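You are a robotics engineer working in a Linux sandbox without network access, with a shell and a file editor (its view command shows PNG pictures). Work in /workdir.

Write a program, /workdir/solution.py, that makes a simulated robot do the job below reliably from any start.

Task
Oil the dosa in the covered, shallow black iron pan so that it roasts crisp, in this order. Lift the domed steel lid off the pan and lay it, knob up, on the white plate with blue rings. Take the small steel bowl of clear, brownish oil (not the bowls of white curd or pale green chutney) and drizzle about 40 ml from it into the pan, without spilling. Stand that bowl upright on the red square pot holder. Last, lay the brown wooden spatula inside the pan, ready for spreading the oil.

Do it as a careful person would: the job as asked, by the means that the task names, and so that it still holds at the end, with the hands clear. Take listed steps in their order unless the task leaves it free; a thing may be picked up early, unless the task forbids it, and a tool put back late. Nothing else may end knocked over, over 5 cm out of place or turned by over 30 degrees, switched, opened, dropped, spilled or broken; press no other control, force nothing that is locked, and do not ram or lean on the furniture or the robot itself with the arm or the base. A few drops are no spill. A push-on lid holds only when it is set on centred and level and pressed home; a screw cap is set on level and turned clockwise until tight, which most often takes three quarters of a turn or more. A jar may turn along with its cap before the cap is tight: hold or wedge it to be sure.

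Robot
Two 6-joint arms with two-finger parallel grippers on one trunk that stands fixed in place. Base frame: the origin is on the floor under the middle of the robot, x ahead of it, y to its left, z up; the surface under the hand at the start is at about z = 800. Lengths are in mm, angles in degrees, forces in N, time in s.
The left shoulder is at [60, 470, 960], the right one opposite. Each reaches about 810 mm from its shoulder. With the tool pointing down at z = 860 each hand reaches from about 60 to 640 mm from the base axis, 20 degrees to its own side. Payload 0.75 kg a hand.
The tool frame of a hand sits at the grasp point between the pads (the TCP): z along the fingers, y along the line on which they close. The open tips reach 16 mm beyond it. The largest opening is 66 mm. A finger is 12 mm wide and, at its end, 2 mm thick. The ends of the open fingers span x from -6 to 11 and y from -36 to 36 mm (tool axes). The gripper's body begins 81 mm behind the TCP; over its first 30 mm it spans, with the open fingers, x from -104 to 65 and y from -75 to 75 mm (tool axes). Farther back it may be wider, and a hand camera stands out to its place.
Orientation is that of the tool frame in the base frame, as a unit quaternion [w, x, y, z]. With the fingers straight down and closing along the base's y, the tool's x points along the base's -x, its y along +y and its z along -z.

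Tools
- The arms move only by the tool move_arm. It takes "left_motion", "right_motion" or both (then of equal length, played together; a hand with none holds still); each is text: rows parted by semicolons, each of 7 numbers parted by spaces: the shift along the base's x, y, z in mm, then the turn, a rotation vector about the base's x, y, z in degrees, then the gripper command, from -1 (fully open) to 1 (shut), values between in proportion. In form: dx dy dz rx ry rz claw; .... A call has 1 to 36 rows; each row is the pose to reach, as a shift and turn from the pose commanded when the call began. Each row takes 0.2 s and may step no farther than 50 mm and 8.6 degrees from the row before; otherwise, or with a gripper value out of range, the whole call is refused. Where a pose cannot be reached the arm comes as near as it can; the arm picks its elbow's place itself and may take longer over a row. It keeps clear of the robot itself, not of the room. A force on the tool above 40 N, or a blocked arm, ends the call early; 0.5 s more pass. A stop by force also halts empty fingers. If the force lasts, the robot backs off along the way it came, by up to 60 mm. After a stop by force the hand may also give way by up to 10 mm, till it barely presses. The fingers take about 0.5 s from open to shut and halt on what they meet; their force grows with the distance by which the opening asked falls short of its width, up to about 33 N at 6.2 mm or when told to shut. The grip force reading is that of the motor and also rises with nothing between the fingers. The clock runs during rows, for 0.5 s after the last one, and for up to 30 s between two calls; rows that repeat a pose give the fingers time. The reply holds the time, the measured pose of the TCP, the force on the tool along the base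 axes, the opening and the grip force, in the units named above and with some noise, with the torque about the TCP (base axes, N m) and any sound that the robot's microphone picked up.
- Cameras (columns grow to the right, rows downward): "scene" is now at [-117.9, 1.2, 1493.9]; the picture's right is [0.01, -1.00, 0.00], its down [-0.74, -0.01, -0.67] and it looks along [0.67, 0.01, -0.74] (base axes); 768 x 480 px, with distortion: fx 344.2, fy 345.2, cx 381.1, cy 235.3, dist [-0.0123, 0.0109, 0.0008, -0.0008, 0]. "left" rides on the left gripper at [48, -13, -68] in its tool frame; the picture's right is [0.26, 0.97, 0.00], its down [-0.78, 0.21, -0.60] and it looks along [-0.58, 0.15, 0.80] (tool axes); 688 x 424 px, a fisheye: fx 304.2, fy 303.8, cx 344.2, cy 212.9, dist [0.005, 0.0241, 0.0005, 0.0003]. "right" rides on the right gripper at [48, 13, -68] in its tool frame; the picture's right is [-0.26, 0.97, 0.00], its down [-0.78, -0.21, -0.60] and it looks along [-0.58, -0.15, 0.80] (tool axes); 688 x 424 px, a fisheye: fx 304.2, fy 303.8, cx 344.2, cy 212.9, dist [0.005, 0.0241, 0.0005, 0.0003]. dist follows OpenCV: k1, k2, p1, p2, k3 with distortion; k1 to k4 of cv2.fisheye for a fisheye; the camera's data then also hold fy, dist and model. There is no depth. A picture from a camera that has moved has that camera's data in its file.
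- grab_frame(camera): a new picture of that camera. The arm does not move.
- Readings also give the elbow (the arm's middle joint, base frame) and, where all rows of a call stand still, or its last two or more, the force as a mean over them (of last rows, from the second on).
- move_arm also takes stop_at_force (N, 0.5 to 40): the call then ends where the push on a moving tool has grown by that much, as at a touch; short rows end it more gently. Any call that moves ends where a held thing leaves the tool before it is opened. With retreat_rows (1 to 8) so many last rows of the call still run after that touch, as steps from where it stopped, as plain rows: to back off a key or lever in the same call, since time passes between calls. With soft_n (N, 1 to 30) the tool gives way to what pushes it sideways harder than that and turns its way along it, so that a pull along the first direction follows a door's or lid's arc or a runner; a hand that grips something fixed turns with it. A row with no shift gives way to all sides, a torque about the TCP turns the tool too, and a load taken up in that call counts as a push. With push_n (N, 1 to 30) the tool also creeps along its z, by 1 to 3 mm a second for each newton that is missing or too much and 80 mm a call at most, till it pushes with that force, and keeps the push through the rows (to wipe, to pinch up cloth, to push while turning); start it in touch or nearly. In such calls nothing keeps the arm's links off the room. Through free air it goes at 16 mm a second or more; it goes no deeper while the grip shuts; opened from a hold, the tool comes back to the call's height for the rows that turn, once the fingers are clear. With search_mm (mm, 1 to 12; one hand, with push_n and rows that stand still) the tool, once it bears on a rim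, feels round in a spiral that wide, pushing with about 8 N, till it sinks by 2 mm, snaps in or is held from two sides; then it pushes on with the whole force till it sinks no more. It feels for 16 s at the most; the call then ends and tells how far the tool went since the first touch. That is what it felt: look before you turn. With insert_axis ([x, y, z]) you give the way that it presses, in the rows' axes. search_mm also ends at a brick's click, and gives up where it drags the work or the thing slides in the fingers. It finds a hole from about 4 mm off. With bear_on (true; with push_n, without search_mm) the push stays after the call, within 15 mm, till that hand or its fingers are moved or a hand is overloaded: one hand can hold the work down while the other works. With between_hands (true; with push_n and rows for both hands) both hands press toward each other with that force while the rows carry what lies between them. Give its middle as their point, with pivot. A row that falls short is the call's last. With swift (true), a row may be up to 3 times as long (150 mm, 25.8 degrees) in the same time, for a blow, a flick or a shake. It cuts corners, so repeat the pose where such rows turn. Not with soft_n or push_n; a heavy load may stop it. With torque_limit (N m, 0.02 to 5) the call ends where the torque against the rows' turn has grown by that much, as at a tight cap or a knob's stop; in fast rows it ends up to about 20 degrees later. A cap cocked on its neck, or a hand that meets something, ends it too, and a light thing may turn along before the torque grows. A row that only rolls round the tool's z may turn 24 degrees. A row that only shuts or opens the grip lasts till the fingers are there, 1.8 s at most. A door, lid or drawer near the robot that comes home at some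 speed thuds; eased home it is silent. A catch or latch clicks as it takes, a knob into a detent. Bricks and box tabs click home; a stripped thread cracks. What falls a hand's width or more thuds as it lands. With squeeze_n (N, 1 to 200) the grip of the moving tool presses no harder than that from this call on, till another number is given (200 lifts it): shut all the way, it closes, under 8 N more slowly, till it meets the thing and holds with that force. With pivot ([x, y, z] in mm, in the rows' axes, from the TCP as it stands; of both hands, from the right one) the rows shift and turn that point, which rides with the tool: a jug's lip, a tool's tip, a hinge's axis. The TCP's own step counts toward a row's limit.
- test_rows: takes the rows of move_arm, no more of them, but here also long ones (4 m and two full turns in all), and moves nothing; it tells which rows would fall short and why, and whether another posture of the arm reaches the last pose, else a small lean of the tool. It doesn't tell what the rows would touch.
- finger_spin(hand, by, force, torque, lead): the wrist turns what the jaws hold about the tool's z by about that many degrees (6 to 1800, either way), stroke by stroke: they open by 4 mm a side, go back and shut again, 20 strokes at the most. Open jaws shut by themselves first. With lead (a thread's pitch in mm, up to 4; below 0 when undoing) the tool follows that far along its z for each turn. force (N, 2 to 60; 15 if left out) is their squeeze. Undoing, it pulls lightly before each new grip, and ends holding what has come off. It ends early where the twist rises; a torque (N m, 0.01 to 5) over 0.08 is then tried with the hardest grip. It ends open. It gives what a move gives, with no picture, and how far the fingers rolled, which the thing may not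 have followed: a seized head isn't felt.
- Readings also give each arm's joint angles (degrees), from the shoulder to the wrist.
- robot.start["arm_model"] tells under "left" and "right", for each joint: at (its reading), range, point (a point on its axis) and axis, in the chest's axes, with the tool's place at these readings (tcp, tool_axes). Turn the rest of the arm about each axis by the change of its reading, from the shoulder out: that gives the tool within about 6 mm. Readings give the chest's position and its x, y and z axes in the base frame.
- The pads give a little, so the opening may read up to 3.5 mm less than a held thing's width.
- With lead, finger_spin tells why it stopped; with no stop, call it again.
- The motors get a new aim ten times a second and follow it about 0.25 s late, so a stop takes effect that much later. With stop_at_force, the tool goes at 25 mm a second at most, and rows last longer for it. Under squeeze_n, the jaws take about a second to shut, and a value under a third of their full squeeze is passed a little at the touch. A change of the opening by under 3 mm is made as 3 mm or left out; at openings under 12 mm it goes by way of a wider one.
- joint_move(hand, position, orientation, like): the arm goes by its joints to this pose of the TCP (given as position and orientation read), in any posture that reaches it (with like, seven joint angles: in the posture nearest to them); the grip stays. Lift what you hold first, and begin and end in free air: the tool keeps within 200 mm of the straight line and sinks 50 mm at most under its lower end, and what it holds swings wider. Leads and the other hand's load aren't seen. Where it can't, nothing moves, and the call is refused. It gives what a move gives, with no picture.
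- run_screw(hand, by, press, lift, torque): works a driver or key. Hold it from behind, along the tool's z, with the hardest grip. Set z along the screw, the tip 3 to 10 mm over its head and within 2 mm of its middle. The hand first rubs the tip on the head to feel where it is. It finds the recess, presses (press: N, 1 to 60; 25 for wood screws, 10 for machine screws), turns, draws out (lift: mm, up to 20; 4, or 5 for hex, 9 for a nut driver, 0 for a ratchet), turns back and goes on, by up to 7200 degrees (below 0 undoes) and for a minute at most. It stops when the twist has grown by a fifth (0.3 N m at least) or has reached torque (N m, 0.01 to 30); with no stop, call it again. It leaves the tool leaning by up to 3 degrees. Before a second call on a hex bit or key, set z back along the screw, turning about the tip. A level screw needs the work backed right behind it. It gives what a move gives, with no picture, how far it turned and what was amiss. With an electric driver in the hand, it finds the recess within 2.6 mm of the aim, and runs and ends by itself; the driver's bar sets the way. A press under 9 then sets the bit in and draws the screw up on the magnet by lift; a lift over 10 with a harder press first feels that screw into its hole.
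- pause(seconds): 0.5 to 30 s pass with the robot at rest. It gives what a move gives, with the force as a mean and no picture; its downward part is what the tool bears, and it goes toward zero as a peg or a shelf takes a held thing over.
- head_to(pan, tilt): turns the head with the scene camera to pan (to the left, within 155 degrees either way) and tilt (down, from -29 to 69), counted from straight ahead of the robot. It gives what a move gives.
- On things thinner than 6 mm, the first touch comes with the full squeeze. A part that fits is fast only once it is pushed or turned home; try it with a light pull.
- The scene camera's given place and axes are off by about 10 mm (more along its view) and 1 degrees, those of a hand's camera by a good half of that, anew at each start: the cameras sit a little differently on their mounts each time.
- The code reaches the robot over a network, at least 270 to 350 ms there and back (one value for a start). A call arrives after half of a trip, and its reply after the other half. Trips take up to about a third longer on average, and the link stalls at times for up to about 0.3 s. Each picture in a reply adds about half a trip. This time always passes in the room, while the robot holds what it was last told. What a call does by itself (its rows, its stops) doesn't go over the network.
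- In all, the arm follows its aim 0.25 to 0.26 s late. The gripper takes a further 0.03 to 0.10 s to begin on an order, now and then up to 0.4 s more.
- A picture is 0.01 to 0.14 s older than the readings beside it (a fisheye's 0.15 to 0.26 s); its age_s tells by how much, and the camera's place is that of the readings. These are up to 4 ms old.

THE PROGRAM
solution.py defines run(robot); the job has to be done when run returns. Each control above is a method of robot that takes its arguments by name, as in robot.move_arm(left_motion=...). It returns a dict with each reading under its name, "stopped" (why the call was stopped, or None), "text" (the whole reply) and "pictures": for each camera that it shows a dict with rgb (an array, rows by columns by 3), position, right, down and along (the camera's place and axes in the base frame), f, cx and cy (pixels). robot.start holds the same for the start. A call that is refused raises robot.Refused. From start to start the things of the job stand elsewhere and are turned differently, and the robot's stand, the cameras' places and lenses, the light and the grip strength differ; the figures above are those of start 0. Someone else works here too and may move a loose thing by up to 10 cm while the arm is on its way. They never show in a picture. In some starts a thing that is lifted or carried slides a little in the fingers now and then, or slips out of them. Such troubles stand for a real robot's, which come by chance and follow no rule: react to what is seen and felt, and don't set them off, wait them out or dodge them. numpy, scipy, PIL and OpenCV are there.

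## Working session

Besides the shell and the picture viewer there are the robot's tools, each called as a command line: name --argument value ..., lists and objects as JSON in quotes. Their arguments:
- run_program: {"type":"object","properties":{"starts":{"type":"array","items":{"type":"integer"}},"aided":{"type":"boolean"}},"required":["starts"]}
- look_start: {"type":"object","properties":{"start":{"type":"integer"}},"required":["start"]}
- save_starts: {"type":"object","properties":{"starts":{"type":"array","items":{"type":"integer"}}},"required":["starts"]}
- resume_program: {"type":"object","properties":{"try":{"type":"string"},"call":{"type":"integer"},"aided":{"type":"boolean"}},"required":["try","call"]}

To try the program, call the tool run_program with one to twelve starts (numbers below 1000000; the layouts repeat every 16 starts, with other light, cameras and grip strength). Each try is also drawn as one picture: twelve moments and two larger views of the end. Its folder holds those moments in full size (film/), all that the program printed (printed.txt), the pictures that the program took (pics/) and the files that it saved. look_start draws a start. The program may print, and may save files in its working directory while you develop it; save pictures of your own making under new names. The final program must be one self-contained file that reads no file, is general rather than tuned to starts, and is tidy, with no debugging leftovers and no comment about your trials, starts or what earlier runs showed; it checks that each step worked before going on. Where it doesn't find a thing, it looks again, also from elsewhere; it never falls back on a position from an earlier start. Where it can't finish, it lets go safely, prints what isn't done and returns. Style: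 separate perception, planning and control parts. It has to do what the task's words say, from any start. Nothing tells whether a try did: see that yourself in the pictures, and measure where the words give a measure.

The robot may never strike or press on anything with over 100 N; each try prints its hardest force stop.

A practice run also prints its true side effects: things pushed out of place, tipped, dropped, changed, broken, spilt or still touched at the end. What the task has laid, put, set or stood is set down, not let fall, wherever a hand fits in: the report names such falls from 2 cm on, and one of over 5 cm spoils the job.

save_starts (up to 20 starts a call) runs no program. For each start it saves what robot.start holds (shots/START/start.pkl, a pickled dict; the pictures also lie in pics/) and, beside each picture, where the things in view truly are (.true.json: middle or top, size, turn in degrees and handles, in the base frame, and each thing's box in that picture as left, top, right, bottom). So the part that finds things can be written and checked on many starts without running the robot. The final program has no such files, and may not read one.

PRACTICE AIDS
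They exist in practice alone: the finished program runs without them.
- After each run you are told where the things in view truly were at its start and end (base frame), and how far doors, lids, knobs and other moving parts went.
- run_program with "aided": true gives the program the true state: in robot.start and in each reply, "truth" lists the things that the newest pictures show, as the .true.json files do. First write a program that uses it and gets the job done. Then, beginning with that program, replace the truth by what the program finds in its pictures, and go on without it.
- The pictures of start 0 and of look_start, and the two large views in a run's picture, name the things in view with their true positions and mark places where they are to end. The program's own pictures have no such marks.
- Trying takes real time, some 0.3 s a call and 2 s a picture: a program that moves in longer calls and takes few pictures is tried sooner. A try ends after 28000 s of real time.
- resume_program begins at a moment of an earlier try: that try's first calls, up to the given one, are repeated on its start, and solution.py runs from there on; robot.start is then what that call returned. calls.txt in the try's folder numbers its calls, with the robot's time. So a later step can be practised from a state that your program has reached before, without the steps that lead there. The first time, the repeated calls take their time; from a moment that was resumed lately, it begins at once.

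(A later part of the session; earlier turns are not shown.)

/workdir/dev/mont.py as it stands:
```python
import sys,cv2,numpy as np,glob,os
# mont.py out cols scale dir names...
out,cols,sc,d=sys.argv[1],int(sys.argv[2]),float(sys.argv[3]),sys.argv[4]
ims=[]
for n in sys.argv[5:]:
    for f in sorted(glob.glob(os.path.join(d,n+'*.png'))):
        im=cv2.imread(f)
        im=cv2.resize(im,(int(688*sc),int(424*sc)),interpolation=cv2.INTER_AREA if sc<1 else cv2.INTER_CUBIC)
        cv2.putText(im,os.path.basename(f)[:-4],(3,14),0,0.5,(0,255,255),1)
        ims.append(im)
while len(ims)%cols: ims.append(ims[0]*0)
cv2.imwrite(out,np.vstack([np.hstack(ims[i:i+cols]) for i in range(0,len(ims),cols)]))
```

```bash
cd /workdir; cat src/4_control.py
```

```text
# --------------------------------------------------------------------------------------
# Control: hands and head
# --------------------------------------------------------------------------------------
class Trouble(Exception):
    """Something went wrong with a step; it may be worth another try."""


class Hand:
    """One arm with its gripper and camera, steered in closed loop on its readings."""

    def __init__(self, body, name):
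        self.body, self.name = body, name
        self.side = 1 if name == "left" else -1
        self.arm = Arm(body.robot.start, name)
        self.mount = STATED_MOUNT[name]
        self.skew = np.eye(3)  # turns the tool's read axes into its true ones
        self.offset = np.zeros(3)  # from where the head sees a place to where this arm reads it
        self.slack = np.zeros(3)  # where waist, shoulder and elbow stand in their play, -1 to 1
        self.claw = -1.0
        self.load = None  # the thing that the fingers hold
        self.held = None  # its pose in the tool frame
        self.narrowest = 0.0  # the least opening of a firm grip on it
        self.firm = False
        self.parted = {}  # where loads were let go or lost, by their names

    def reading(self, what):
        return self.body.readings[f"{self.name}_{what}"]

    @property
    def pose(self):
        w, x, y, z = self.reading("orientation")
        return Pose(np.array(self.reading("position"), float),
                    self.skew @ Rotation.from_quat([x, y, z, w]).as_matrix())

    @property
    def opening(self):
        return self.reading("grip_width")

    @property
    def load_pose(self):
        return self.pose.then(self.held)

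    @property
    def stretched(self):
        return self.arm.spare(self.as_read(self.pose)) < 48

    def bulk(self):
        """Convex parts that together enclose the arm and its load, where the head sees them."""
        pose, half = self.pose, self.opening / 2
        parts = [np.vstack([box((-4, 12), (-half - 5, half + 5), [18]),
                            box((-37, 25), (-half - 40, half + 40), [-81])]),
                 box((-45, 45), (-75, 75), (-135, -81)), box((-104, 75), (-35, 35), (-135, -60))]
        parts = [pose.out(part) for part in parts]
        joints = [pose.out([0, 0, -135]), pose.out([0, 0, -self.arm.hand]),
                  np.array(self.reading("elbow")), self.arm.shoulder]
        girth = box(*[(-26, 26)] * 3)
        parts += [np.vstack([a + girth, b + girth]) for a, b in zip(joints, joints[1:])]
        parts += [self.load_pose.out(self.load.bulk)] if self.load else []
        return [part - self.offset for part in parts]

    def as_read(self, pose):
        return Pose(pose.p, self.skew.T @ pose.R)

    def leaning(self, point, heading, least, spare=20.0):
        """The pose at a point with the smallest lean that leaves the arm some stretch to spare."""
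        for lean in np.arange(least, 66.0):
            pose = Pose(np.asarray(point, float), tool_axes(heading, lean))
            if self.arm.spare(self.as_read(pose)) >= spare:
                break
        return pose

    def picture(self):
        return View(self.body.robot.grab_frame(camera=self.name)["pictures"][self.name])

    def look(self):
        view = self.picture()
        read = view.pose.then(STATED_MOUNT[self.name].inverse())
        view.pose = Pose(read.p, self.skew @ read.R).then(self.mount)
        view.hidden = finger_mask(view, self.mount, self.opening)
        return view

    def level_by(self, found):
        """Learns the hand's true tilt from a level thing that it has just seen; returns its place.
        A thing that seems to lean more than a hand can be off does lean."""
        if angle_between(found.axis, UP) > 7.5:
            return found
        correction, tcp = swing(found.axis, UP), self.pose.p
        self.skew = correction @ self.skew
        return found._replace(centre=tcp + correction @ (found.centre - tcp), axis=UP)

    def match(self, seen, read):
        """Learns the offset from one place as the head sees it and as this arm reads it. Places
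        too far apart for that are those of a thing that was moved in between."""
        if apart(seen, read) < 55:
            self.offset[:2] = (read - seen)[:2]

    def level(self, point, z):
        """The point at a true height, as this arm reads it."""
        return at_height(point, z + self.offset[2])

    def _rows(self, path):
        """Rows for a path, led by the play of every joint that changes its direction."""
        start = self.as_read(self.pose)
        angles, slack = self.arm.angles(start), self.slack
        lead = self.arm.lead(start, slack)
        rows, last = [], np.zeros(6)
        for pose in map(self.as_read, path):
            ahead = self.arm.angles(pose)
            slack = np.clip(slack + (ahead - angles) / 0.1, -1, 1)
            angles = ahead
            led = self.arm.nudged(pose, self.arm.lead(pose, slack) - lead)
            row = np.r_[led.p - start.p, turn_vector(led.R @ start.R.T)]
            parts = int(max(np.linalg.norm(row[:3] - last[:3]) / 48,
                            np.linalg.norm(row[3:] - last[3:]) / 8.3)) + 1
            rows += [last + (row - last) * k / parts for k in range(1, parts + 1)]
            last = row
        return rows, slack

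    def _play(self, rows, **options):
        """Runs rows in as many calls as they need; tells why they were stopped, if they were."""
        done, stopped = np.zeros(6), None
        for first in range(0, len(rows), MAX_ROWS):
            chunk = rows[first:first + MAX_ROWS]
            text = ";".join(" ".join(f"{v:.2f}" for v in (
                *(row[:3] - done[:3]), *turn_vector(turn(row[3:]) @ turn(done[3:]).T), self.claw))
                for row in chunk)
            stopped = self.body.call("move_arm", **{f"{self.name}_motion": text}, **options).get("stopped")
            if stopped:
                self.slack = np.array([0.0, 0.64, 0.0])  # the aim is now where the arm stands
            self._feel_grip()
            if stopped:
                break
            done = chunk[-1]
        return stopped

    def _part(self):
        load, self.load = self.load, None
        self.parted[load.name] = self.load_pose
        return load

    def _feel_grip(self):
        if self.load and self.opening < EMPTY_OPENING:
            raise Trouble(f"the {self._part().name} slipped out of the fingers")
        if self.load and self.firm and self.opening < self.narrowest:
            self.firm = False
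            raise Trouble(f"the {self.load.name} is slipping")

    def follow(self, path, rest=1, **options):
        rows, self.slack = self._rows(path)
        return self._play(rows + [rows[-1]] * rest, **options)

    def move(self, goal, pace=BRISK, pivot=(0, 0, 0)):
        """A stretched arm is now and then stopped by its own friction. It then starts anew, as
        long as it gains ground."""
        for spent in range(8):
            start = self.pose
            if not self.follow(straight_path(start, goal, pace, pivot)):
                return
            stuck = spent > 1 and np.linalg.norm(self.pose.p - start.p) < 3
            if stuck or self.arm.spare(self.as_read(start)) > 65:
                break
        raise Trouble(f"the {self.name} arm was stopped on its way")

    def reach(self, goal, pace=BRISK, pivot=(0, 0, 0), within=2.5, tries=4):
        """Moves to a pose and corrects till the readings agree with it."""
        for _ in range(tries):
            self.move(goal, pace, pivot)
            if (np.linalg.norm(self.pose.p - goal.p) < within and
                    np.linalg.norm(turn_vector(self.pose.R @ goal.R.T)) < 0.5 * within):
                break

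    def draw_in(self):
        """Near full stretch, the joints' friction reads as an overload when shoulder and elbow
        fold together. So they take turns: the shoulder lifts, the elbow lowers and draws in."""
        base = self.pose
        for _ in range(8):
            if not self.stretched:
                break
            for joint, height, ahead in ((SHOULDER, 20, 1.5), (ELBOW, 0, 0)):
                x, _, z = self.arm.stroke(self.as_read(self.pose), joint,
                                          base.p[2] + height - self.pose.p[2]).p
                self.move(Pose(np.array([x + ahead, base.p[1], z]), base.R), GENTLE)

    def carry(self, goal, pace, within=4.0, tries=2):
        """Takes the load to a pose."""
        self.reach(goal.then(self.held.inverse()), pace, self.held.p, within, tries)

    def convey(self, route, pace):
        """Carries in short moves, so that the load keeps its height and a failing grip is felt."""
        for pose in route:
            self.carry(pose, pace, tries=1)

    def lower(self, gap, beyond):
        """Goes down in small steps till the load or the fingers rest on what lies about gap below:
        the hand then stays behind its aim, and the force grows beyond the joints' friction.
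        Tells whether that happened before it had gone so far beyond."""
        floor, step = self.pose.p[2] - gap - beyond, self.arm.give(self.pose)
        self.move(self.pose.shifted(min(5 - gap, -step) * UP), GENTLE)
        friction, lags = self.reading("ft_force")[2], []
        while True:
            aim = self.pose.shifted(-step * UP)
            self.move(aim, CREEP)
            lags.append(self.pose.p[2] - aim.p[2])
            push = self.reading("ft_force")[2] - friction
            if push > 7 or (push > 4 and lags[-1] > 0.5 * step) or sum(lags[-3:]) > 2.15 * step:
                break
            if self.pose.p[2] < floor:
                return False
        self._play([np.r_[0, 0, max(0.8 * sum(lags[-3:]), step), 0, 0, 0]] * 2)
        return True

    def rise(self, by):
        """Lifts the hand just off what it touches."""
        height = self.pose.p[2] + by
        for _ in range(5):
            if self.pose.p[2] < height - 0.7:
                self.move(Pose(at_height(self.pose.p, height), self.pose.R), CREEP)

    def set_opening(self, width):
        self.claw = float(np.clip(1 - 2 * width / FULL_OPENING, -1, 1))
        self._play([np.zeros(6)] * 3)

    def grasp(self, thing, pose, narrowest, widest):
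        """Shuts the fingers on a thing that stands at a pose."""
        before = self.opening
        self.set_opening(0)
        if not narrowest <= self.opening <= widest:
            self.set_opening(before)
            raise Trouble(f"the fingers missed the {thing.name}")
        self.load, self.held = thing, self.pose.inverse().then(pose)
        self.narrowest, self.firm = narrowest, True

    def release(self):
        self._part()
        self.set_opening(self.opening + 34)


class Body:
    """The robot: two hands, the head's camera and the newest readings."""

    def __init__(self, robot):
        self.robot = robot
        self.readings = dict(robot.start)
        self.left, self.right = Hand(self, "left"), Hand(self, "right")
        self.head_pan = None
        self.eye = np.array(robot.start["pictures"]["scene"]["position"], float)

    def call(self, tool, **arguments):
        reply = getattr(self.robot, tool)(**arguments)
        self.readings.update(reply)
        return reply

    def look(self, pan=0):
        if pan != self.head_pan:
            self.call("head_to", pan=pan, tilt=HEAD_TILT)
            self.head_pan = pan
        return View(self.robot.grab_frame(camera="scene")["pictures"]["scene"])
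```

```bash
cd /workdir; cat src/5_job.py; cat dev/e23.py; cat dev/devlog.py
```

```text
# --------------------------------------------------------------------------------------
# Control: the steps of the job
# --------------------------------------------------------------------------------------
class Job:
    """Each step can be begun again from whatever state a trouble has left."""

    def __init__(self, robot):
        self.body = Body(robot)
        self.left, self.right = self.body.left, self.body.right
        self.plate = self.pan = self.holder = None
        self.dose = Dose()

    # Looking ---------------------------------------------------------------------------
    def rest(self, hand):
        """Lifts an empty hand clear of everything and takes it out of the head's view."""
        if np.linalg.norm(hand.pose.p - rest_pose(hand).p) > 40:
            if hand.pose.p[2] < 920:
                hand.reach(hand.pose.shifted(50 * UP), GENTLE, within=12, tries=2)
                hand.draw_in()
            hand.claw = -1.0
            hand.move(rest_pose(hand))

    def wake(self):
        """Finds out how each hand's camera sits."""
        for hand in (self.left, self.right):
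            self.rest(hand)
            best = 0.6
            for pose in wall_poses(hand):
                hand.move(pose)
                mount, support = measure_mount(hand.picture(), hand.name, hand.opening)
                log("mount", hand.name, mount.p - STATED_MOUNT[hand.name].p, support)  #DEV
                if support > best:
                    hand.mount, best = mount, support
                if best > 0.92:
                    break
            self.rest(hand)

    def outlooks(self):
        """Views of the counter, from the head first and then from each free hand."""
        free = [hand for hand in (self.right, self.left) if not hand.load]
        for hand in free:
            self.rest(hand)
        for pan in (0, -20, 20):
            yield self.body.look(pan)
        if len(free) == 2:
            for hand in free:
                for pose in search_poses(hand):
                    hand.move(pose)
                    yield hand.look()
                self.rest(hand)

    def locate(self, thing):
        for view in self.outlooks():
            found = find(view, thing)
            if found:
                log("located", thing.name, found)  #DEV
                return found
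        raise Trouble(f"the {thing.name} was not found")

    def dropped(self, hand, *looks):
        """A thing, by the first of its looks that fits, near where it left a hand's fingers."""
        parted = hand.parted.get(looks[0].name)
        for view in islice(self.outlooks(), 3 if parted else 0):
            for thing in looks:
                found = find(view, thing, parted.p - hand.offset, (70, 70), heading_of(parted.R[:, 0]))
                if found:
                    log("dropped", thing.name, found)  #DEV
                    return found._replace(thing=looks[-1])
        return None

    def sight(self, hand, thing, near, reach, yaw=None):
        """Finds a level thing in a hand's picture, and the hand's own tilt by it."""
        found = find(hand.look(), thing, near, (reach, reach), yaw)
        log("sighted", thing.name, found)  #DEV
        if not found:
            raise Trouble(f"the {thing.name} is not where it was seen")
        return hand.level_by(found)

    def followed(self, found, view=None):
        """A thing at its new place, if the head sees past the arms that it has been moved."""
        view = (view or self.body.look()).without(*self.left.bulk(), *self.right.bulk())
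        seen = find(view, found.thing.known(), found.centre, (125, 125))
        log("followed", found.thing.name, seen)  #DEV
        if not seen:
            return found
        in_sight = view.shows(view.project(seen.pose.out(seen.thing.outline))).mean()
        return seen if apart(seen.centre, found.centre) > (10 if in_sight > 0.7 else 22) else found

    def bring(self, hand, target, route_to, pace, looks=None):
        """Carries a load over a target. The head then checks where the target lies and, given the
        load's looks in the hand, where that is; the hand follows till both agree."""
        for _ in range(5):
            goal = target.centre + hand.offset
            route = list(route_to(goal))
            hand.convey(route + route[-1:], pace)
            view, load = self.body.look(), hand.load_pose.p
            near = load - hand.offset
            seen = looks and find(view, looks._replace(height=near[2]), near, (70, 70))
            log("in hand", seen, load, hand.offset)  #DEV
            if seen:
                hand.match(seen.centre, load)
            target = self.followed(target, view)
            if apart(goal, target.centre + hand.offset) < 6:
                return target
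        raise Trouble(f"the {target.thing.name} does not stay in its place")

    def home_in(self, hand, found, grip_of, back, up, tilt, reach=(24, 16)):
        """Hovers off a thing till the hand's camera finds it where it was expected."""
        for _ in range(4):
            hand.reach(standing_off(grip_of(found), back, up), STEADY, within=4, tries=2)
            seen = follow_up(hand.look(), found.thing, found, reach, tilt)
            log("homing", found.thing.name, seen)  #DEV
            settled = np.linalg.norm(seen.centre - found.centre) < 10
            if settled and seen.support > 0.55:
                return seen if seen.support > 0.7 else found
            if seen.support < 0.65:
                break
            found = seen._replace(axis=found.axis)
        raise Trouble(f"the {found.thing.name} is not where it was seen")

    def lies_on(self, hand, thing, target, within):
        """Whether the head sees a thing on the middle of a target. If it is off, the hand that
        laid it there learns by how much."""
        view = next(self.outlooks())
        found = find(view, thing, target.centre, (125, 125))
        if not found:
            return False
        target = self.followed(target, view.without(found.pose.out(thing.bulk)))
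        log("lies", thing.name, found, apart(found.centre, target.centre))  #DEV
        if apart(found.centre, target.centre) > within and thing.name in hand.parted:
            hand.match(found.centre, hand.parted[thing.name].p)
        return apart(found.centre, target.centre) <= within

    def set_down(self, hand, rise):
        """Sets the load down on something that is about rise higher than its usual ground."""
        if not hand.lower(hand.load_pose.p[2] - hand.offset[2] - hand.load.height - rise, 36):
            raise Trouble(f"the {hand.load.name} met nothing as it went down")
        hand.release()
        self.rest(hand)

    # The lid ---------------------------------------------------------------------------
    def take_lid(self):
        hand = self.left
        seen = self.dropped(hand, KNOB) or self.locate(LID)
        knob = Found(hand.level(seen.centre + hand.offset, KNOB.height), UP, 0.0, thing=KNOB)
        hand.move(standing_off(knob_grip(hand, knob.centre), 50, 120))
        view = hand.look()
        lid = find(view, LID, knob.centre, (130, 130)) if seen.thing is LID else None
        log("sighted lid", lid)  #DEV
        if lid:
            lid = hand.level_by(lid)
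            knob = lid._replace(centre=lid.centre + KNOB_RISE * lid.axis, thing=KNOB)
        else:
            knob = follow_up(view, KNOB, knob, (45, 25), 0.7)
        knob = self.home_in(hand, knob, lambda found: knob_grip(hand, found.centre), 0, 38, 0.7)
        if KNOB.name not in hand.parted:
            hand.match(self.followed(seen).centre, knob.centre)
            hand.offset[2] = knob.centre[2] - KNOB.height
        hand.reach(knob_grip(hand, knob.centre), GENTLE)
        hand.grasp(KNOB, knob._replace(centre=hand.pose.p + UP).pose, 22, 40)
        hand.carry(upright(hand.level(hand.load_pose.p, KNOB.height + LID_LIFT), 0), GENTLE)

    def lay_lid(self):
        hand = self.left
        if not hand.load:
            self.plate = self.followed(self.plate) if self.plate else self.locate(PLATE)
            self.take_lid()

        def route_to(plate):
            for point in spaced([hand.load_pose.p, plate], 50):
                yield upright(hand.level(point, KNOB.height + LID_LIFT), 0)

        self.plate = self.bring(hand, self.plate, route_to, STEADY)
        self.set_down(hand, -2)

    def lid_is_laid(self):
        return self.lies_on(self.left, KNOB, self.plate, 22)

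    # The oil ---------------------------------------------------------------------------
    def grasp_bowl(self):
        """Looks for the bowl where it left the fingers, if it has, or else all over the counter."""
        hand = self.right
        parted = hand.parted.pop(BOWL.name, None)
        seen = None if parted else self.locate(BOWL)
        near = at_height(seen.centre if seen else parted.p, BOWL.height)
        hand.move(bowl_overlook(near))
        bowl = self.sight(hand, BOWL, near, 160) if seen else self.sight(hand, BOWL.known(), near, 70)
        hand.set_opening(BOWL_OPENING)

        def grip_of(found):
            return bowl_grip(hand, found)

        bowl = hand.level_by(self.home_in(hand, bowl, grip_of, 45, 75, 2))
        if seen:
            hand.match(seen.centre, bowl.centre)
        bowl = self.home_in(hand, bowl, grip_of, 10, 36, 1, (6, 6))
        if seen:
            hand.offset[2] = bowl.centre[2] - BOWL.height
        grip = grip_of(bowl)
        hand.reach(standing_off(grip, 0, 22), GENTLE, within=3)
        hand.reach(grip, GENTLE, within=3, tries=3)
        hand.grasp(BOWL, bowl._replace(yaw=heading_of_tool(grip)).pose, 3.3, 12)
        hand.held = hand.held.turned(BOWL_SAG * hand.held.R[:, 0], np.zeros(3))
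        return bowl.centre

    def take_bowl(self):
        """A bowl that stands too far out for a deep grip is first set down nearer. From there it
        has less room before the spoon, so it is lifted higher."""
        hand = self.right
        for may_shift in (True, False):
            lift = 24 if BOWL.name in hand.parted else 14
            rim = self.grasp_bowl()
            shallow = lean_of(hand.pose) > BOWL_LEAN + 5
            heading = bowl_heading(hand, rim)
            hand.carry(upright(rim + lift * UP, heading), GENTLE, tries=4)
            hand.draw_in()
            if not (shallow and may_shift):
                hand.convey([upright(at_height(hand.load_pose.p, rim[2] + 26), heading)], GENTLE)
                break
            hand.convey((upright(at_height(point, rim[2] + 14), heading)
                         for point in spaced([hand.load_pose.p, rim - [46, 0, 0]], 18)), GENTLE)
            self.set_down(hand, 0)

    def gauge(self, place, askew):
        """The depth of the oil in the held bowl, once two looks agree on it. Between them the bowl
        is set upright, if it leans more than askew, and rocked so that it settles in the fingers."""
        hand, depths = self.right, []
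        for _ in range(6):
            view, pose = self.left.look(), hand.load_pose
            bowl = find_held_bowl(view, Found(pose.p, pose.R[:, 2], 0.0))
            oil = find_oil(view, bowl)
            log("gauge", bowl, "off", bowl.centre - pose.p, "read", pose.R[:2, 2] * 57.3, "depth", oil.depth, oil.up[:2] * 57.3, oil.tinge)  #DEV
            if bowl.support < 0.62 or oil.tinge < 0.02:
                self.left.move(self.left.pose.shifted(12 * UP), GENTLE)
                continue
            depths.append(oil.depth)
            axis = swing(oil.up, UP) @ bowl.axis
            if angle_between(axis, pose.R[:, 2]) > askew:
                hand.held = hand.pose.inverse().then(Pose(pose.p, swing(pose.R[:, 2], axis) @ pose.R))
                askew = 4
            elif len(depths) > 1 and abs(depths[-1] - depths[-2]) < 0.5:
                return float(np.mean(depths[-2:]))
            hand.convey([tipped(place, 6), place.shifted(3 * UP), place], GENTLE)
            self.body.call("pause", seconds=1.5)
        if not depths:
            raise Trouble("the oil in the bowl cannot be seen")
        return float(np.median(depths))

    def drizzle(self, place, angle):
        """Tips the bowl slowly, lets the oil run, tips it back and gauges what has gone."""
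        hand = self.right
        hand.convey([tipped(place, angle - 7)], (6, 2))
        hand.convey([tipped(place, angle - 1.5), tipped(place, angle)], CREEP)
        self.body.call("pause", seconds=4)
        farthest, before = hand.pose, angle_between(hand.load_pose.R[:, 2], UP)
        hand.convey([place.shifted(5 * UP), place], (8, 3))
        self.body.call("pause", seconds=2)
        depth = self.gauge(place, 4)
        reached = angle_between(farthest.then(hand.held).R[:, 2], UP)
        self.dose.note(depth, reached, abs(reached - before))
        log("POUR asked", angle, "reached", before, reached, "poured", self.dose.poured, "bias", self.dose.bias)  #DEV

    def hold_over_pan(self):
        """Takes the bowl to where it pours, and the left hand to where it sees into it."""
        hand = self.right
        self.rest(self.left)
        self.pan = self.bring(hand, self.pan, lambda pan: bowl_route(
            hand, hand.load_pose.p, pouring_place(hand, pan).p, pan), GENTLE)
        place = pouring_place(hand, self.pan.centre + hand.offset)
        self.left.reach(watch_pose(self.left, place), STEADY, within=8, tries=2)
        return place

    def pour_oil(self):
        if not self.right.load:
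            self.holder = self.holder or self.locate(HOLDER)
            self.pan = self.followed(self.pan) if self.pan else self.locate(DOSA)
            self.take_bowl()
        place = self.hold_over_pan()
        self.dose.begin(self.gauge(place, 2))
        for _ in range(7):
            if self.dose.complete:
                break
            if self.followed(self.pan) is not self.pan:
                place = self.hold_over_pan()
            self.drizzle(place, self.dose.next_angle())
        self.rest(self.left)

    def oil_is_poured(self):
        return self.dose.complete

    def stand_bowl(self):
        hand = self.right
        self.holder = self.followed(self.holder)
        if not hand.load:
            self.take_bowl()
        self.holder = self.bring(hand, self.holder, lambda holder: bowl_route(
            hand, hand.load_pose.p, holder, self.pan.centre + hand.offset), GENTLE, HELD_BOWL)
        self.set_down(hand, HOLDER_THICKNESS)

    def bowl_stands(self):
        return self.lies_on(self.right, STANDING_BOWL, self.holder, 28)

    # The spatula -----------------------------------------------------------------------
    def over_spatula(self, spatula):
        return spatula_grip(self.right, spatula._replace(axis=UP), self.pan.centre)

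    def close_on_spatula(self, seen):
        """The spatula on the counter as the right hand sees it from close above."""
        hand = self.right
        hand.move(standing_off(self.over_spatula(seen), 100, 170))
        spatula = self.sight(hand, SPATULA, seen.centre, 130)
        hand.set_opening(SPATULA_OPENING)
        spatula = self.home_in(hand, spatula, self.over_spatula, 45, 70, 1)
        spatula = self.home_in(hand, spatula, self.over_spatula, 0, 32, 1, (12, 8))
        hand.match(seen.centre, spatula.centre)
        return spatula._replace(axis=UP)

    def close_on_handle(self, seen):
        """The same for a spatula that may lie aslant. Its handle only tells where it lies sideways."""
        hand = self.right
        spatula = at_rest(seen, self.pan.centre, self.body.eye)
        spatula = spatula._replace(centre=spatula.centre + hand.offset)
        hand.move(standing_off(self.over_spatula(spatula), 45, 130))
        hand.set_opening(SPATULA_OPENING)
        for back, up, reach in ((30, 80, 28), (0, 45, 12)):
            hand.reach(standing_off(self.over_spatula(spatula), back, up), STEADY, within=4, tries=2)
            fit = follow_up(hand.look(), HANDLE, spatula, (reach, 10), 2)
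            log("handle", spatula, fit)  #DEV
            if fit.support < HANDLE.least_support:
                raise Trouble("the spatula is not where it was seen")
            aside = toward(fit.yaw + 90)
            spatula = spatula._replace(centre=spatula.centre + aside * ((fit.centre - spatula.centre) @ aside),
                                       yaw=fit.yaw)
        return spatula

    def take_spatula(self):
        """The fingers feel for the ground under it, which tells its height best."""
        hand = self.right
        fallen = self.dropped(hand, SPATULA, LAID_SPATULA, HANDLE)
        spatula = self.close_on_handle(fallen) if fallen else self.close_on_spatula(self.locate(SPATULA))
        grip = spatula_grip(hand, spatula, self.pan.centre)
        hand.reach(standing_off(grip, 0, 14), GENTLE)
        if hand.lower(hand.pose.p[2] - grip.p[2], 6 if fallen else 16):
            hand.rise(2.0)
            spatula = spatula._replace(centre=spatula.centre + (hand.pose.p - grip.p) * UP)
        across = hand.pose.R[:, 1]
        hand.grasp(SPATULA, spatula.pose.shifted(across * ((hand.pose.p - spatula.centre) @ across)), 6, 26)
        lifted = upright(hand.level(hand.load_pose.p, SPATULA.height + 42), spatula.yaw)
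        hand.convey([lifted] * 2, GENTLE)

    def lay_spatula(self):
        hand = self.right
        if not hand.load:
            self.pan = self.followed(self.pan)
            self.take_spatula()
        self.pan = self.bring(hand, self.pan, lambda pan: spatula_route(
            hand, pan, self.holder.centre + hand.offset), STEADY, HELD_SPATULA)
        hand.carry(upright(hand.level(self.pan.centre + hand.offset, LAID_SPATULA.height + 3),
                           heading_of(hand.load_pose.R[:, 0])), GENTLE)
        hand.release()
        self.rest(hand)

    def spatula_is_laid(self):
        return self.lies_on(self.right, LAID_SPATULA, self.pan, 26)

    # Troubles --------------------------------------------------------------------------
    def secure(self, hand, keep_hold):
        """Levels a load and sets it down unless it is firmly held; takes a free hand out of the way."""
        if not hand.load:
            return self.rest(hand)
        place = upright(hand.load_pose.p, heading_of(hand.load_pose.R[:, 0]))
        if angle_between(hand.load_pose.R[:, 2], UP) > 5:
            hand.carry(place, (8, 3))
        if keep_hold and hand.firm:
            return None
        if hand.load is BOWL:
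            spot = clear_of_rim(place.p, self.pan.centre + hand.offset)
            hand.convey((place._replace(p=point) for point in spaced([place.p, spot], 30)), GENTLE)
        return self.set_down(hand, HOLDER_THICKNESS)

    def recover(self, keep_hold=True):
        for hand in (self.right, self.left):
            for _ in range(3):
                try:
                    self.secure(hand, keep_hold)
                    break
                except (Trouble, self.body.robot.Refused) as trouble:
                    print(f"While clearing up: {trouble}.")

    def give_up(self):
        """Lets go of everything; the bowl goes to the pot holder if it can."""
        self.recover()
        if self.right.load is BOWL:
            self.attempt(self.stand_bowl, self.bowl_stands, tries=1)
        self.recover(keep_hold=False)

    def attempt(self, do, holds, tries=6):
        for _ in range(tries):
            try:
                do()
                if holds():
                    return True
                print("The step did not hold; doing it again.")
            except (Trouble, self.body.robot.Refused) as trouble:
                print(f"Trouble: {trouble}.")
                log("TROUBLE", trouble)  #DEV
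                self.recover()
        return False


def run(robot):
    job = Job(robot)
    steps = [("lay the lid on the plate", job.lay_lid, job.lid_is_laid),
             ("pour the oil into the pan", job.pour_oil, job.oil_is_poured),
             ("stand the bowl on the pot holder", job.stand_bowl, job.bowl_stands),
             ("lay the spatula in the pan", job.lay_spatula, job.spatula_is_laid)]
    job.attempt(job.wake, lambda: True)
    for k, (_, do, holds) in enumerate(steps):
        if not job.attempt(do, holds):
            job.give_up()
            print("Not done:", "; ".join(step[0] for step in steps[k:]))
            return
    print(f"Done, with about {job.dose.poured:.0f} ml of oil in the pan.")

# practice experiment: lets lid and spatula fall at several points of their way, to try the recovery
DROPS = {"lid's knob": [70, 110, 90], "spatula": [215, 150, 105, 60]}
_convey = Hand.convey
JOB = []
def _dropping(self, route, pace):
    route = list(route); todo = DROPS.get(self.load.name); job = JOB[0]
    start = self.load_pose.p
    for pose in route:
        before = self.load_pose.p
        if todo and len(route) > 1 and apart(route[0].p, route[-1].p) > 1:
            if self.load is SPATULA:
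                pan = job.pan.centre + self.offset
                over = todo[0] - apart(pose.p, pan)
            else:
                over = apart(pose.p, start) - todo[0]
            if over >= 0:
                _convey(self, [pose.shifted(over * unit((before - pose.p) * [1, 1, 0]))], pace)
                todo.pop(0); log('DROP', self.load.name, self.load_pose.p)
                name = self.load.name; self._part(); self.set_opening(self.opening + 8); self.set_opening(0)
                if self.opening > 2: self.set_opening(45)
                raise Trouble('test drop of ' + name)
        _convey(self, [pose], pace)
Hand.convey = _dropping
WATCH = ['wooden spatula', 'steel pan lid']
def run(robot):
    job = Job(robot); JOB.append(job); job.wake()
    ok = job.attempt(job.lay_lid, job.lid_is_laid)
    job.holder = job.locate(HOLDER); job.pan = job.locate(DOSA)
    print(ok, job.attempt(job.lay_spatula, job.spatula_is_laid, 7))

# ---- development wrapper: logs every call ----
import pickle as _pk, traceback as _tb, time as _time
np.set_printoptions(precision=1, suppress=True, linewidth=200)
_LOG = open('log.txt', 'w')
def _fmt(x):
    if isinstance(x, Found): return f'<{x.centre} tilt {x.axis[:2]*57.3} sup {x.support:.2f} yaw {x.yaw:.0f}>'
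    return str(round(x, 2)) if isinstance(x, (float, np.floating)) else str(x)
def log(*a):
    _LOG.write(' '.join(map(_fmt, a)) + '\n'); _LOG.flush()
WATCH = globals().get('WATCH', ['steel oil bowl', 'wooden spatula'])
LOOSE = {'steel pan lid': 856, 'dinner plate': 900, 'steel oil bowl': 834, 'iron dosa pan': 900, 'pot holder': 900, 'wooden spatula': 810, 'oil spoon': 900}
class _Spy:
    def __init__(s, robot):
        s._r = robot; s.start = robot.start; s.Refused = robot.Refused; s.n = 0; s.truth = {}; s.last = robot.start
        s._truth(robot.start)
    def _truth(s, r):
        for o in r.get('truth') or []:
            old = s.truth.get(o['name']); s.truth[o['name']] = o
            if old and o['name'] in LOOSE and o['centre'][2] < LOOSE[o['name']] and old['centre'][2] < LOOSE[o['name']] and np.hypot(*np.subtract(o['centre'], old['centre'])[:2]) > 6:
                log('MOVED', s.n, o['name'], old['centre'], o['centre'], old.get('yaw'), o.get('yaw'))
    def __getattr__(s, name):
        def f(**k):
            s.n += 1
            r = getattr(s._r, name)(**k); s._truth(r)
            if name == 'grab_frame':
                cam = k['camera']; p = dict(r['pictures'][cam])
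                cv2.imwrite(f'v{s.n:03d}_{cam}.png', np.asarray(p.pop('rgb'))[..., ::-1])
                _pk.dump((p, {a: b for a, b in s.last.items() if a not in ('pictures', 'truth', 'text')}, r.get('truth')), open(f'v{s.n:03d}_{cam}.pkl', 'wb'))
                log(f'  #{s.n} pic {cam}', *[(o['name'][:9], o['centre'], o.get('tilt')) for o in r.get('truth') or [] if o['name'] in WATCH])
            else:
                if 'time' in r: s.last = r
                hs = [h for h in ('left', 'right') if h + '_motion' in k] or ['right']
                for h in hs:
                    if h + '_position' not in r: log(f'  #{s.n}', name, r.get('text')); continue
                    w, x, y, z = r[h + '_orientation']; R = Rotation.from_quat([x, y, z, w]).as_matrix()
                    extra = [l for l in r['text'].split('\n') if not l.startswith(('time', 'left', 'right', 'chest', 'head'))]
                    log(f'  #{s.n}', name[:4], h[0], len(k.get(h + '_motion', '').split(';')), 't', r['time'], r[h + '_position'], 'hd %.1f lean %.1f yz %.1f' % (heading_of(R[:, 1]) - 90, angle_between(R[:, 2], -UP), np.degrees(np.arcsin(R[2, 1]))),
                        'F', r[h + '_ft_force'], 'w', r[h + '_grip_width'], r[h + '_grasp_force'], 'q', [round(v) for i, v in enumerate(r[h + '_joint angles']) if i != 2], (r['stopped'] or '')[:70], *[e for e in extra if not e.startswith('stopped')])
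            return r
        return f
_real_run = run
def run(robot):
    try: _real_run(_Spy(robot))
    except Exception:
        log(_tb.format_exc()); print(_tb.format_exc().splitlines()[-1][:150])
```

```bash
cd /workdir; cat dev/lg.sh; cat dev/t72.py; echo ----; cat dev/t70.py; echo ----; cat dev/mounts.py; grep -v '^  #' runs/027_start34/log.txt | cut -c1-230 | tail -40
```

```text
#!/bin/bash
# lg.sh run [from to]: short log
f=$(ls -d /workdir/runs/$1*/log.txt | tail -1)
if [ -z "$2" ]; then grep -v "^  #.* \(move\|paus\|head\)" $f | grep -v "^  #.* pic" | cut -c1-190
else awk -v a=$2 -v b=$3 '{ if (match($0,/^  #[0-9]+/)) n=substr($0,4,RLENGTH-3)+0; if (n>=a && n<=b) print }' $f | sed 's/ q \[[^]]*\]//; s/  */ /g' | cut -c1-180; fi
from mounts import *
from sol import *
import sol
def fm(x): return None if x is None else f'<{x.centre} tilt {x.axis[:2]*57.3} sup {x.support:.2f} yaw {x.yaw:.0f}>'
def at_rest(spatula, pan, eye):
    along, slopes = np.arange(-113.0, 114, 2), np.arange(-0.3, 0.3, 0.005)
    for _ in range(2):
        points = spatula.centre + np.outer(along, toward(spatula.yaw))
        ground = np.interp(np.hypot(*(points - pan)[:, :2].T), [96, 122, 126, 127], [806, 826, 826, 800])
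        heights = np.max(ground + 7 - np.outer(slopes, along - SPATULA_BALANCE), 1)
        sight = spatula.centre - eye
        centre = spatula.centre + sight * (heights.min() - spatula.centre[2]) / sight[2]
        spatula = spatula._replace(centre=centre, axis=unit(UP - slopes[np.argmin(heights)] * toward(spatula.yaw)))
    return spatula
ims=[]
for d,head,hands,pan,off in (('023_start33','v142',['v146','v148','v150'],(382.5,-40.1,806),(18,-23,4)),('023_start33','v168',['v172','v174','v176','v178','v181','v183'],(382.5,-40.1,806),(18,-23,4)),('023_start33','v201',['v205','v207','v209'],(382.5,-40.1,806),(18,-23,4)),('023_start34','v133',['v137','v142'],(456,-10,806),(7,26,4)),('020_start33','v172',['v174','v180'],(382.5,-40.1,806),(18,-23,4))):
    v=lv('runs/'+d,head); t=v.truth.get('wooden spatula') or dict(centre=[340,-160,820],tilt=0,yaw=60)
    near=np.array(t['centre'],float)+[-5,5,0]
    f=next(filter(None,(find(v,th,near,(70,70),t['yaw']-3) for th in (SPATULA,LAID_SPATULA,HANDLE))),None)
    print(d,head,t['centre'],t['tilt'],t['yaw'],fm(f))
    if not f: continue
    f=at_rest(f,np.array(pan),v.pose.p); print('   rest',fm(f))
    g=f._replace(centre=f.centre+off,thing=HANDLE)
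    for n in hands:
        h=lv('runs/'+d,n); s=follow_up(h,HANDLE,g,(24,10),2); sh=(s.centre-g.centre)@turn([0,0,g.yaw])
        print('     ',n,fm(s),'along/across/up',sh)
        im=zoom(h.rgb,(0,0,688,424),0.55); dots(im,h.project(HANDLE.edges(s.pose,h.pose.p)[0]),(0,0),0.55); cv2.putText(im,n,(3,14),0,0.5,(0,255,255),1); ims.append(im)
cv2.imwrite('/tmp/m.png',grid(ims,4))
----
from mounts import *
from sol import *
import sol
def fm(x): return None if x is None else f'<{x.centre} tilt {x.axis[:2]*57.3} sup {x.support:.2f} yaw {x.yaw:.0f}>'
def crowns(view, pose):
    dome = pose.out(np.vstack([circle(50, -26), circle(70, -32)]))
    shade = view.shade()
    return view.typical(shade, dome, 0.05) - view.typical(shade, pose.out(circle(7))) > 0.3
K2=KNOB._replace(looks_right=crowns)
for d,names in (('023_start33',['v011','v028','v030','v032','v047','v201']),('023_start34',['v011','v029','v046','v062','v084'])):
    for n in names:
        v=lv('runs/'+d,n); t=v.truth['steel pan lid']
        near=np.array(t['centre'],float)+[10,-25,0]
        print(d,n,t['centre'],t['tilt'],fm(find(v,KNOB,near,(70,70))),fm(find(v,K2,near,(70,70))))
----
from io_ import *
import sol
def mounts(d):
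    f=d+'/mounts.pkl'
    if not os.path.exists(f):
        out={}
        for h in ('left','right'):
            fits=[]
            for p in sorted(glob.glob(d+f'/v*_{h}.pkl'))[:1]:
                fits.append(sol.measure_mount(loadv(p[:-4]),h,66))
            m=max(fits,key=lambda f:f[1])[0]; out[h]=(m.p,m.R)
        pickle.dump(out,open(f,'wb'))
    return {h:sol.Pose(*m) for h,m in pickle.load(open(f,'rb')).items()}
def lv(d,pre):
    f=glob.glob(d+'/'+pre+'*.pkl')[0][:-4]; h=f.split('_')[-1]
    return loadv(f,None if h=='scene' else mounts(d)[h])
class _R:
    def __init__(s,start): s.start=start
def body_at(v):
    st=pickle.load(open('/workdir/shots/0/start.pkl','rb'))
    b=sol.Body(_R(st)); b.readings.update(v.rd); return b
def show_hidden(v):
    im=v.rgb.copy(); c,_=cv2.findContours(v.hidden.astype(np.uint8),cv2.RETR_LIST,cv2.CHAIN_APPROX_NONE)
    cv2.drawContours(im,c,-1,(0,255,0),1); return im
followed plate <[509.7 401.  823. ] tilt [-0.1 -0.1] sup 1.00 yaw 0>
lies lid's knob <[519.3 407.2 880.5] tilt [-0. -0.] sup 0.85 yaw 0> 11.52
located pot holder <[ 482.5 -328.2  807. ] tilt [-0.1 -0.1] sup 1.00 yaw 54>
located pan with the dosa <[456.5 -10.  806. ] tilt [-0.1 -0.1] sup 0.83 yaw 0>
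followed pan with the dosa <[456.5 -10.  806. ] tilt [-0.1 -0.1] sup 0.82 yaw 0>
located spatula <[ 292.6 -435.8  807. ] tilt [-0.   0.1] sup 1.00 yaw 287>
sighted spatula <[ 300.8 -411.5  821.7] tilt [-0.1 -1.1] sup 0.88 yaw 290>
homing spatula <[ 298.6 -409.6  812.2] tilt [ 0.1 -0.2] sup 0.92 yaw 289>
MOVED 98 wooden spatula [298.0, -419.0, 807.0] [368.0, -359.0, 807.0] -72.0 -64.0
homing spatula <[ 289.  -396.2  815.2] tilt [ 0.1 -0.2] sup 0.01 yaw 288>
TROUBLE the spatula is not where it was seen
followed pan with the dosa <[456.5 -10.  806. ] tilt [-0.1 -0.1] sup 0.82 yaw 0>
located spatula <[ 366.1 -375.7  807. ] tilt [-0.1  0.1] sup 1.00 yaw 295>
sighted spatula <[ 368.  -355.7  820. ] tilt [-0.  -0.4] sup 0.87 yaw 297>
homing spatula <[ 366.4 -350.8  811.6] tilt [-0.1 -0.4] sup 0.89 yaw 297>
homing spatula <[ 367.4 -353.   813.1] tilt [ 0.1 -1.4] sup 0.76 yaw 297>
DROP spatula [ 405.5 -196.9  886.9]
TROUBLE test drop of spatula
followed pan with the dosa <[456.7  -9.6 806. ] tilt [-0.2 -0.1] sup 0.80 yaw 0>
dropped spatula <[ 405.3 -214.4  820. ] tilt [-0. -0.] sup 0.60 yaw -99>
handle <[ 406.1 -191.5  820.6] tilt [-1.2 -7.3] sup 0.60 yaw -99> <[ 400.9 -252.5  802.9] tilt [-1.1 -7. ] sup 0.38 yaw -97>
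TROUBLE the spatula is not where it was seen
followed pan with the dosa <[456.7  -9.6 806. ] tilt [-0.2 -0.1] sup 0.80 yaw 0>
dropped spatula <[ 405.5 -214.   820. ] tilt [-0. -0.] sup 0.62 yaw -99>
handle <[ 406.1 -191.1  820.9] tilt [-1.2 -7.3] sup 0.62 yaw -99> <[ 403.5 -177.1  836. ] tilt [-1.3 -7.2] sup 0.54 yaw -94>
handle <[ 402.6 -190.9  820.9] tilt [-1.2 -7.3] sup 0.62 yaw -94> <[ 402.1 -222.5  830.1] tilt [-0.5 -4.9] sup 0.71 yaw -93>
DROP spatula [ 419.3 -133.3  848.5]
TROUBLE test drop of spatula
followed pan with the dosa <[456.6  -9.7 806. ] tilt [-0.2 -0.1] sup 0.79 yaw 0>
dropped spatula <[ 434.3 -163.2  807. ] tilt [0. 0.] sup 0.77 yaw -122>
handle <[ 418.1 -135.3  827.7] tilt [-5.8 -9.3] sup 0.77 yaw -122> <[ 421.2 -121.4  827. ] tilt [-4.2 -8. ] sup 0.26 yaw -120>
TROUBLE the spatula is not where it was seen
followed pan with the dosa <[455.7  -9.9 806. ] tilt [-0.1 -0.1] sup 0.80 yaw 0>
dropped spatula <[ 434.5 -162.9  807. ] tilt [-0. -0.] sup 0.76 yaw -122>
handle <[ 418.3 -135.   827.7] tilt [-5.8 -9.3] sup 0.76 yaw -122> <[ 414.5 -137.4  835.5] tilt [-4.3 -8. ] sup 0.24 yaw -120>
TROUBLE the spatula is not where it was seen
followed pan with the dosa <[455.7  -9.9 806. ] tilt [-0.1 -0.1] sup 0.79 yaw 0>
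dropped spatula <[ 433.6 -164.   807. ] tilt [-0. -0.] sup 0.78 yaw -122>
handle <[ 417.7 -136.2  827.5] tilt [-5.7 -9.3] sup 0.78 yaw -122> <[ 419.1 -131.6  831.1] tilt [-4.1 -8. ] sup 0.23 yaw -120>
TROUBLE the spatula is not where it was seen
```

```bash
cd /workdir; python3 dev/mont.py /tmp/m.png 3 0.75 runs/027_start34 v138 v171 v178 && python3 dev/mont.py /tmp/m2.png 3 0.75 runs/027_start33 v030 v032 v040
```

```text
(no output)
```

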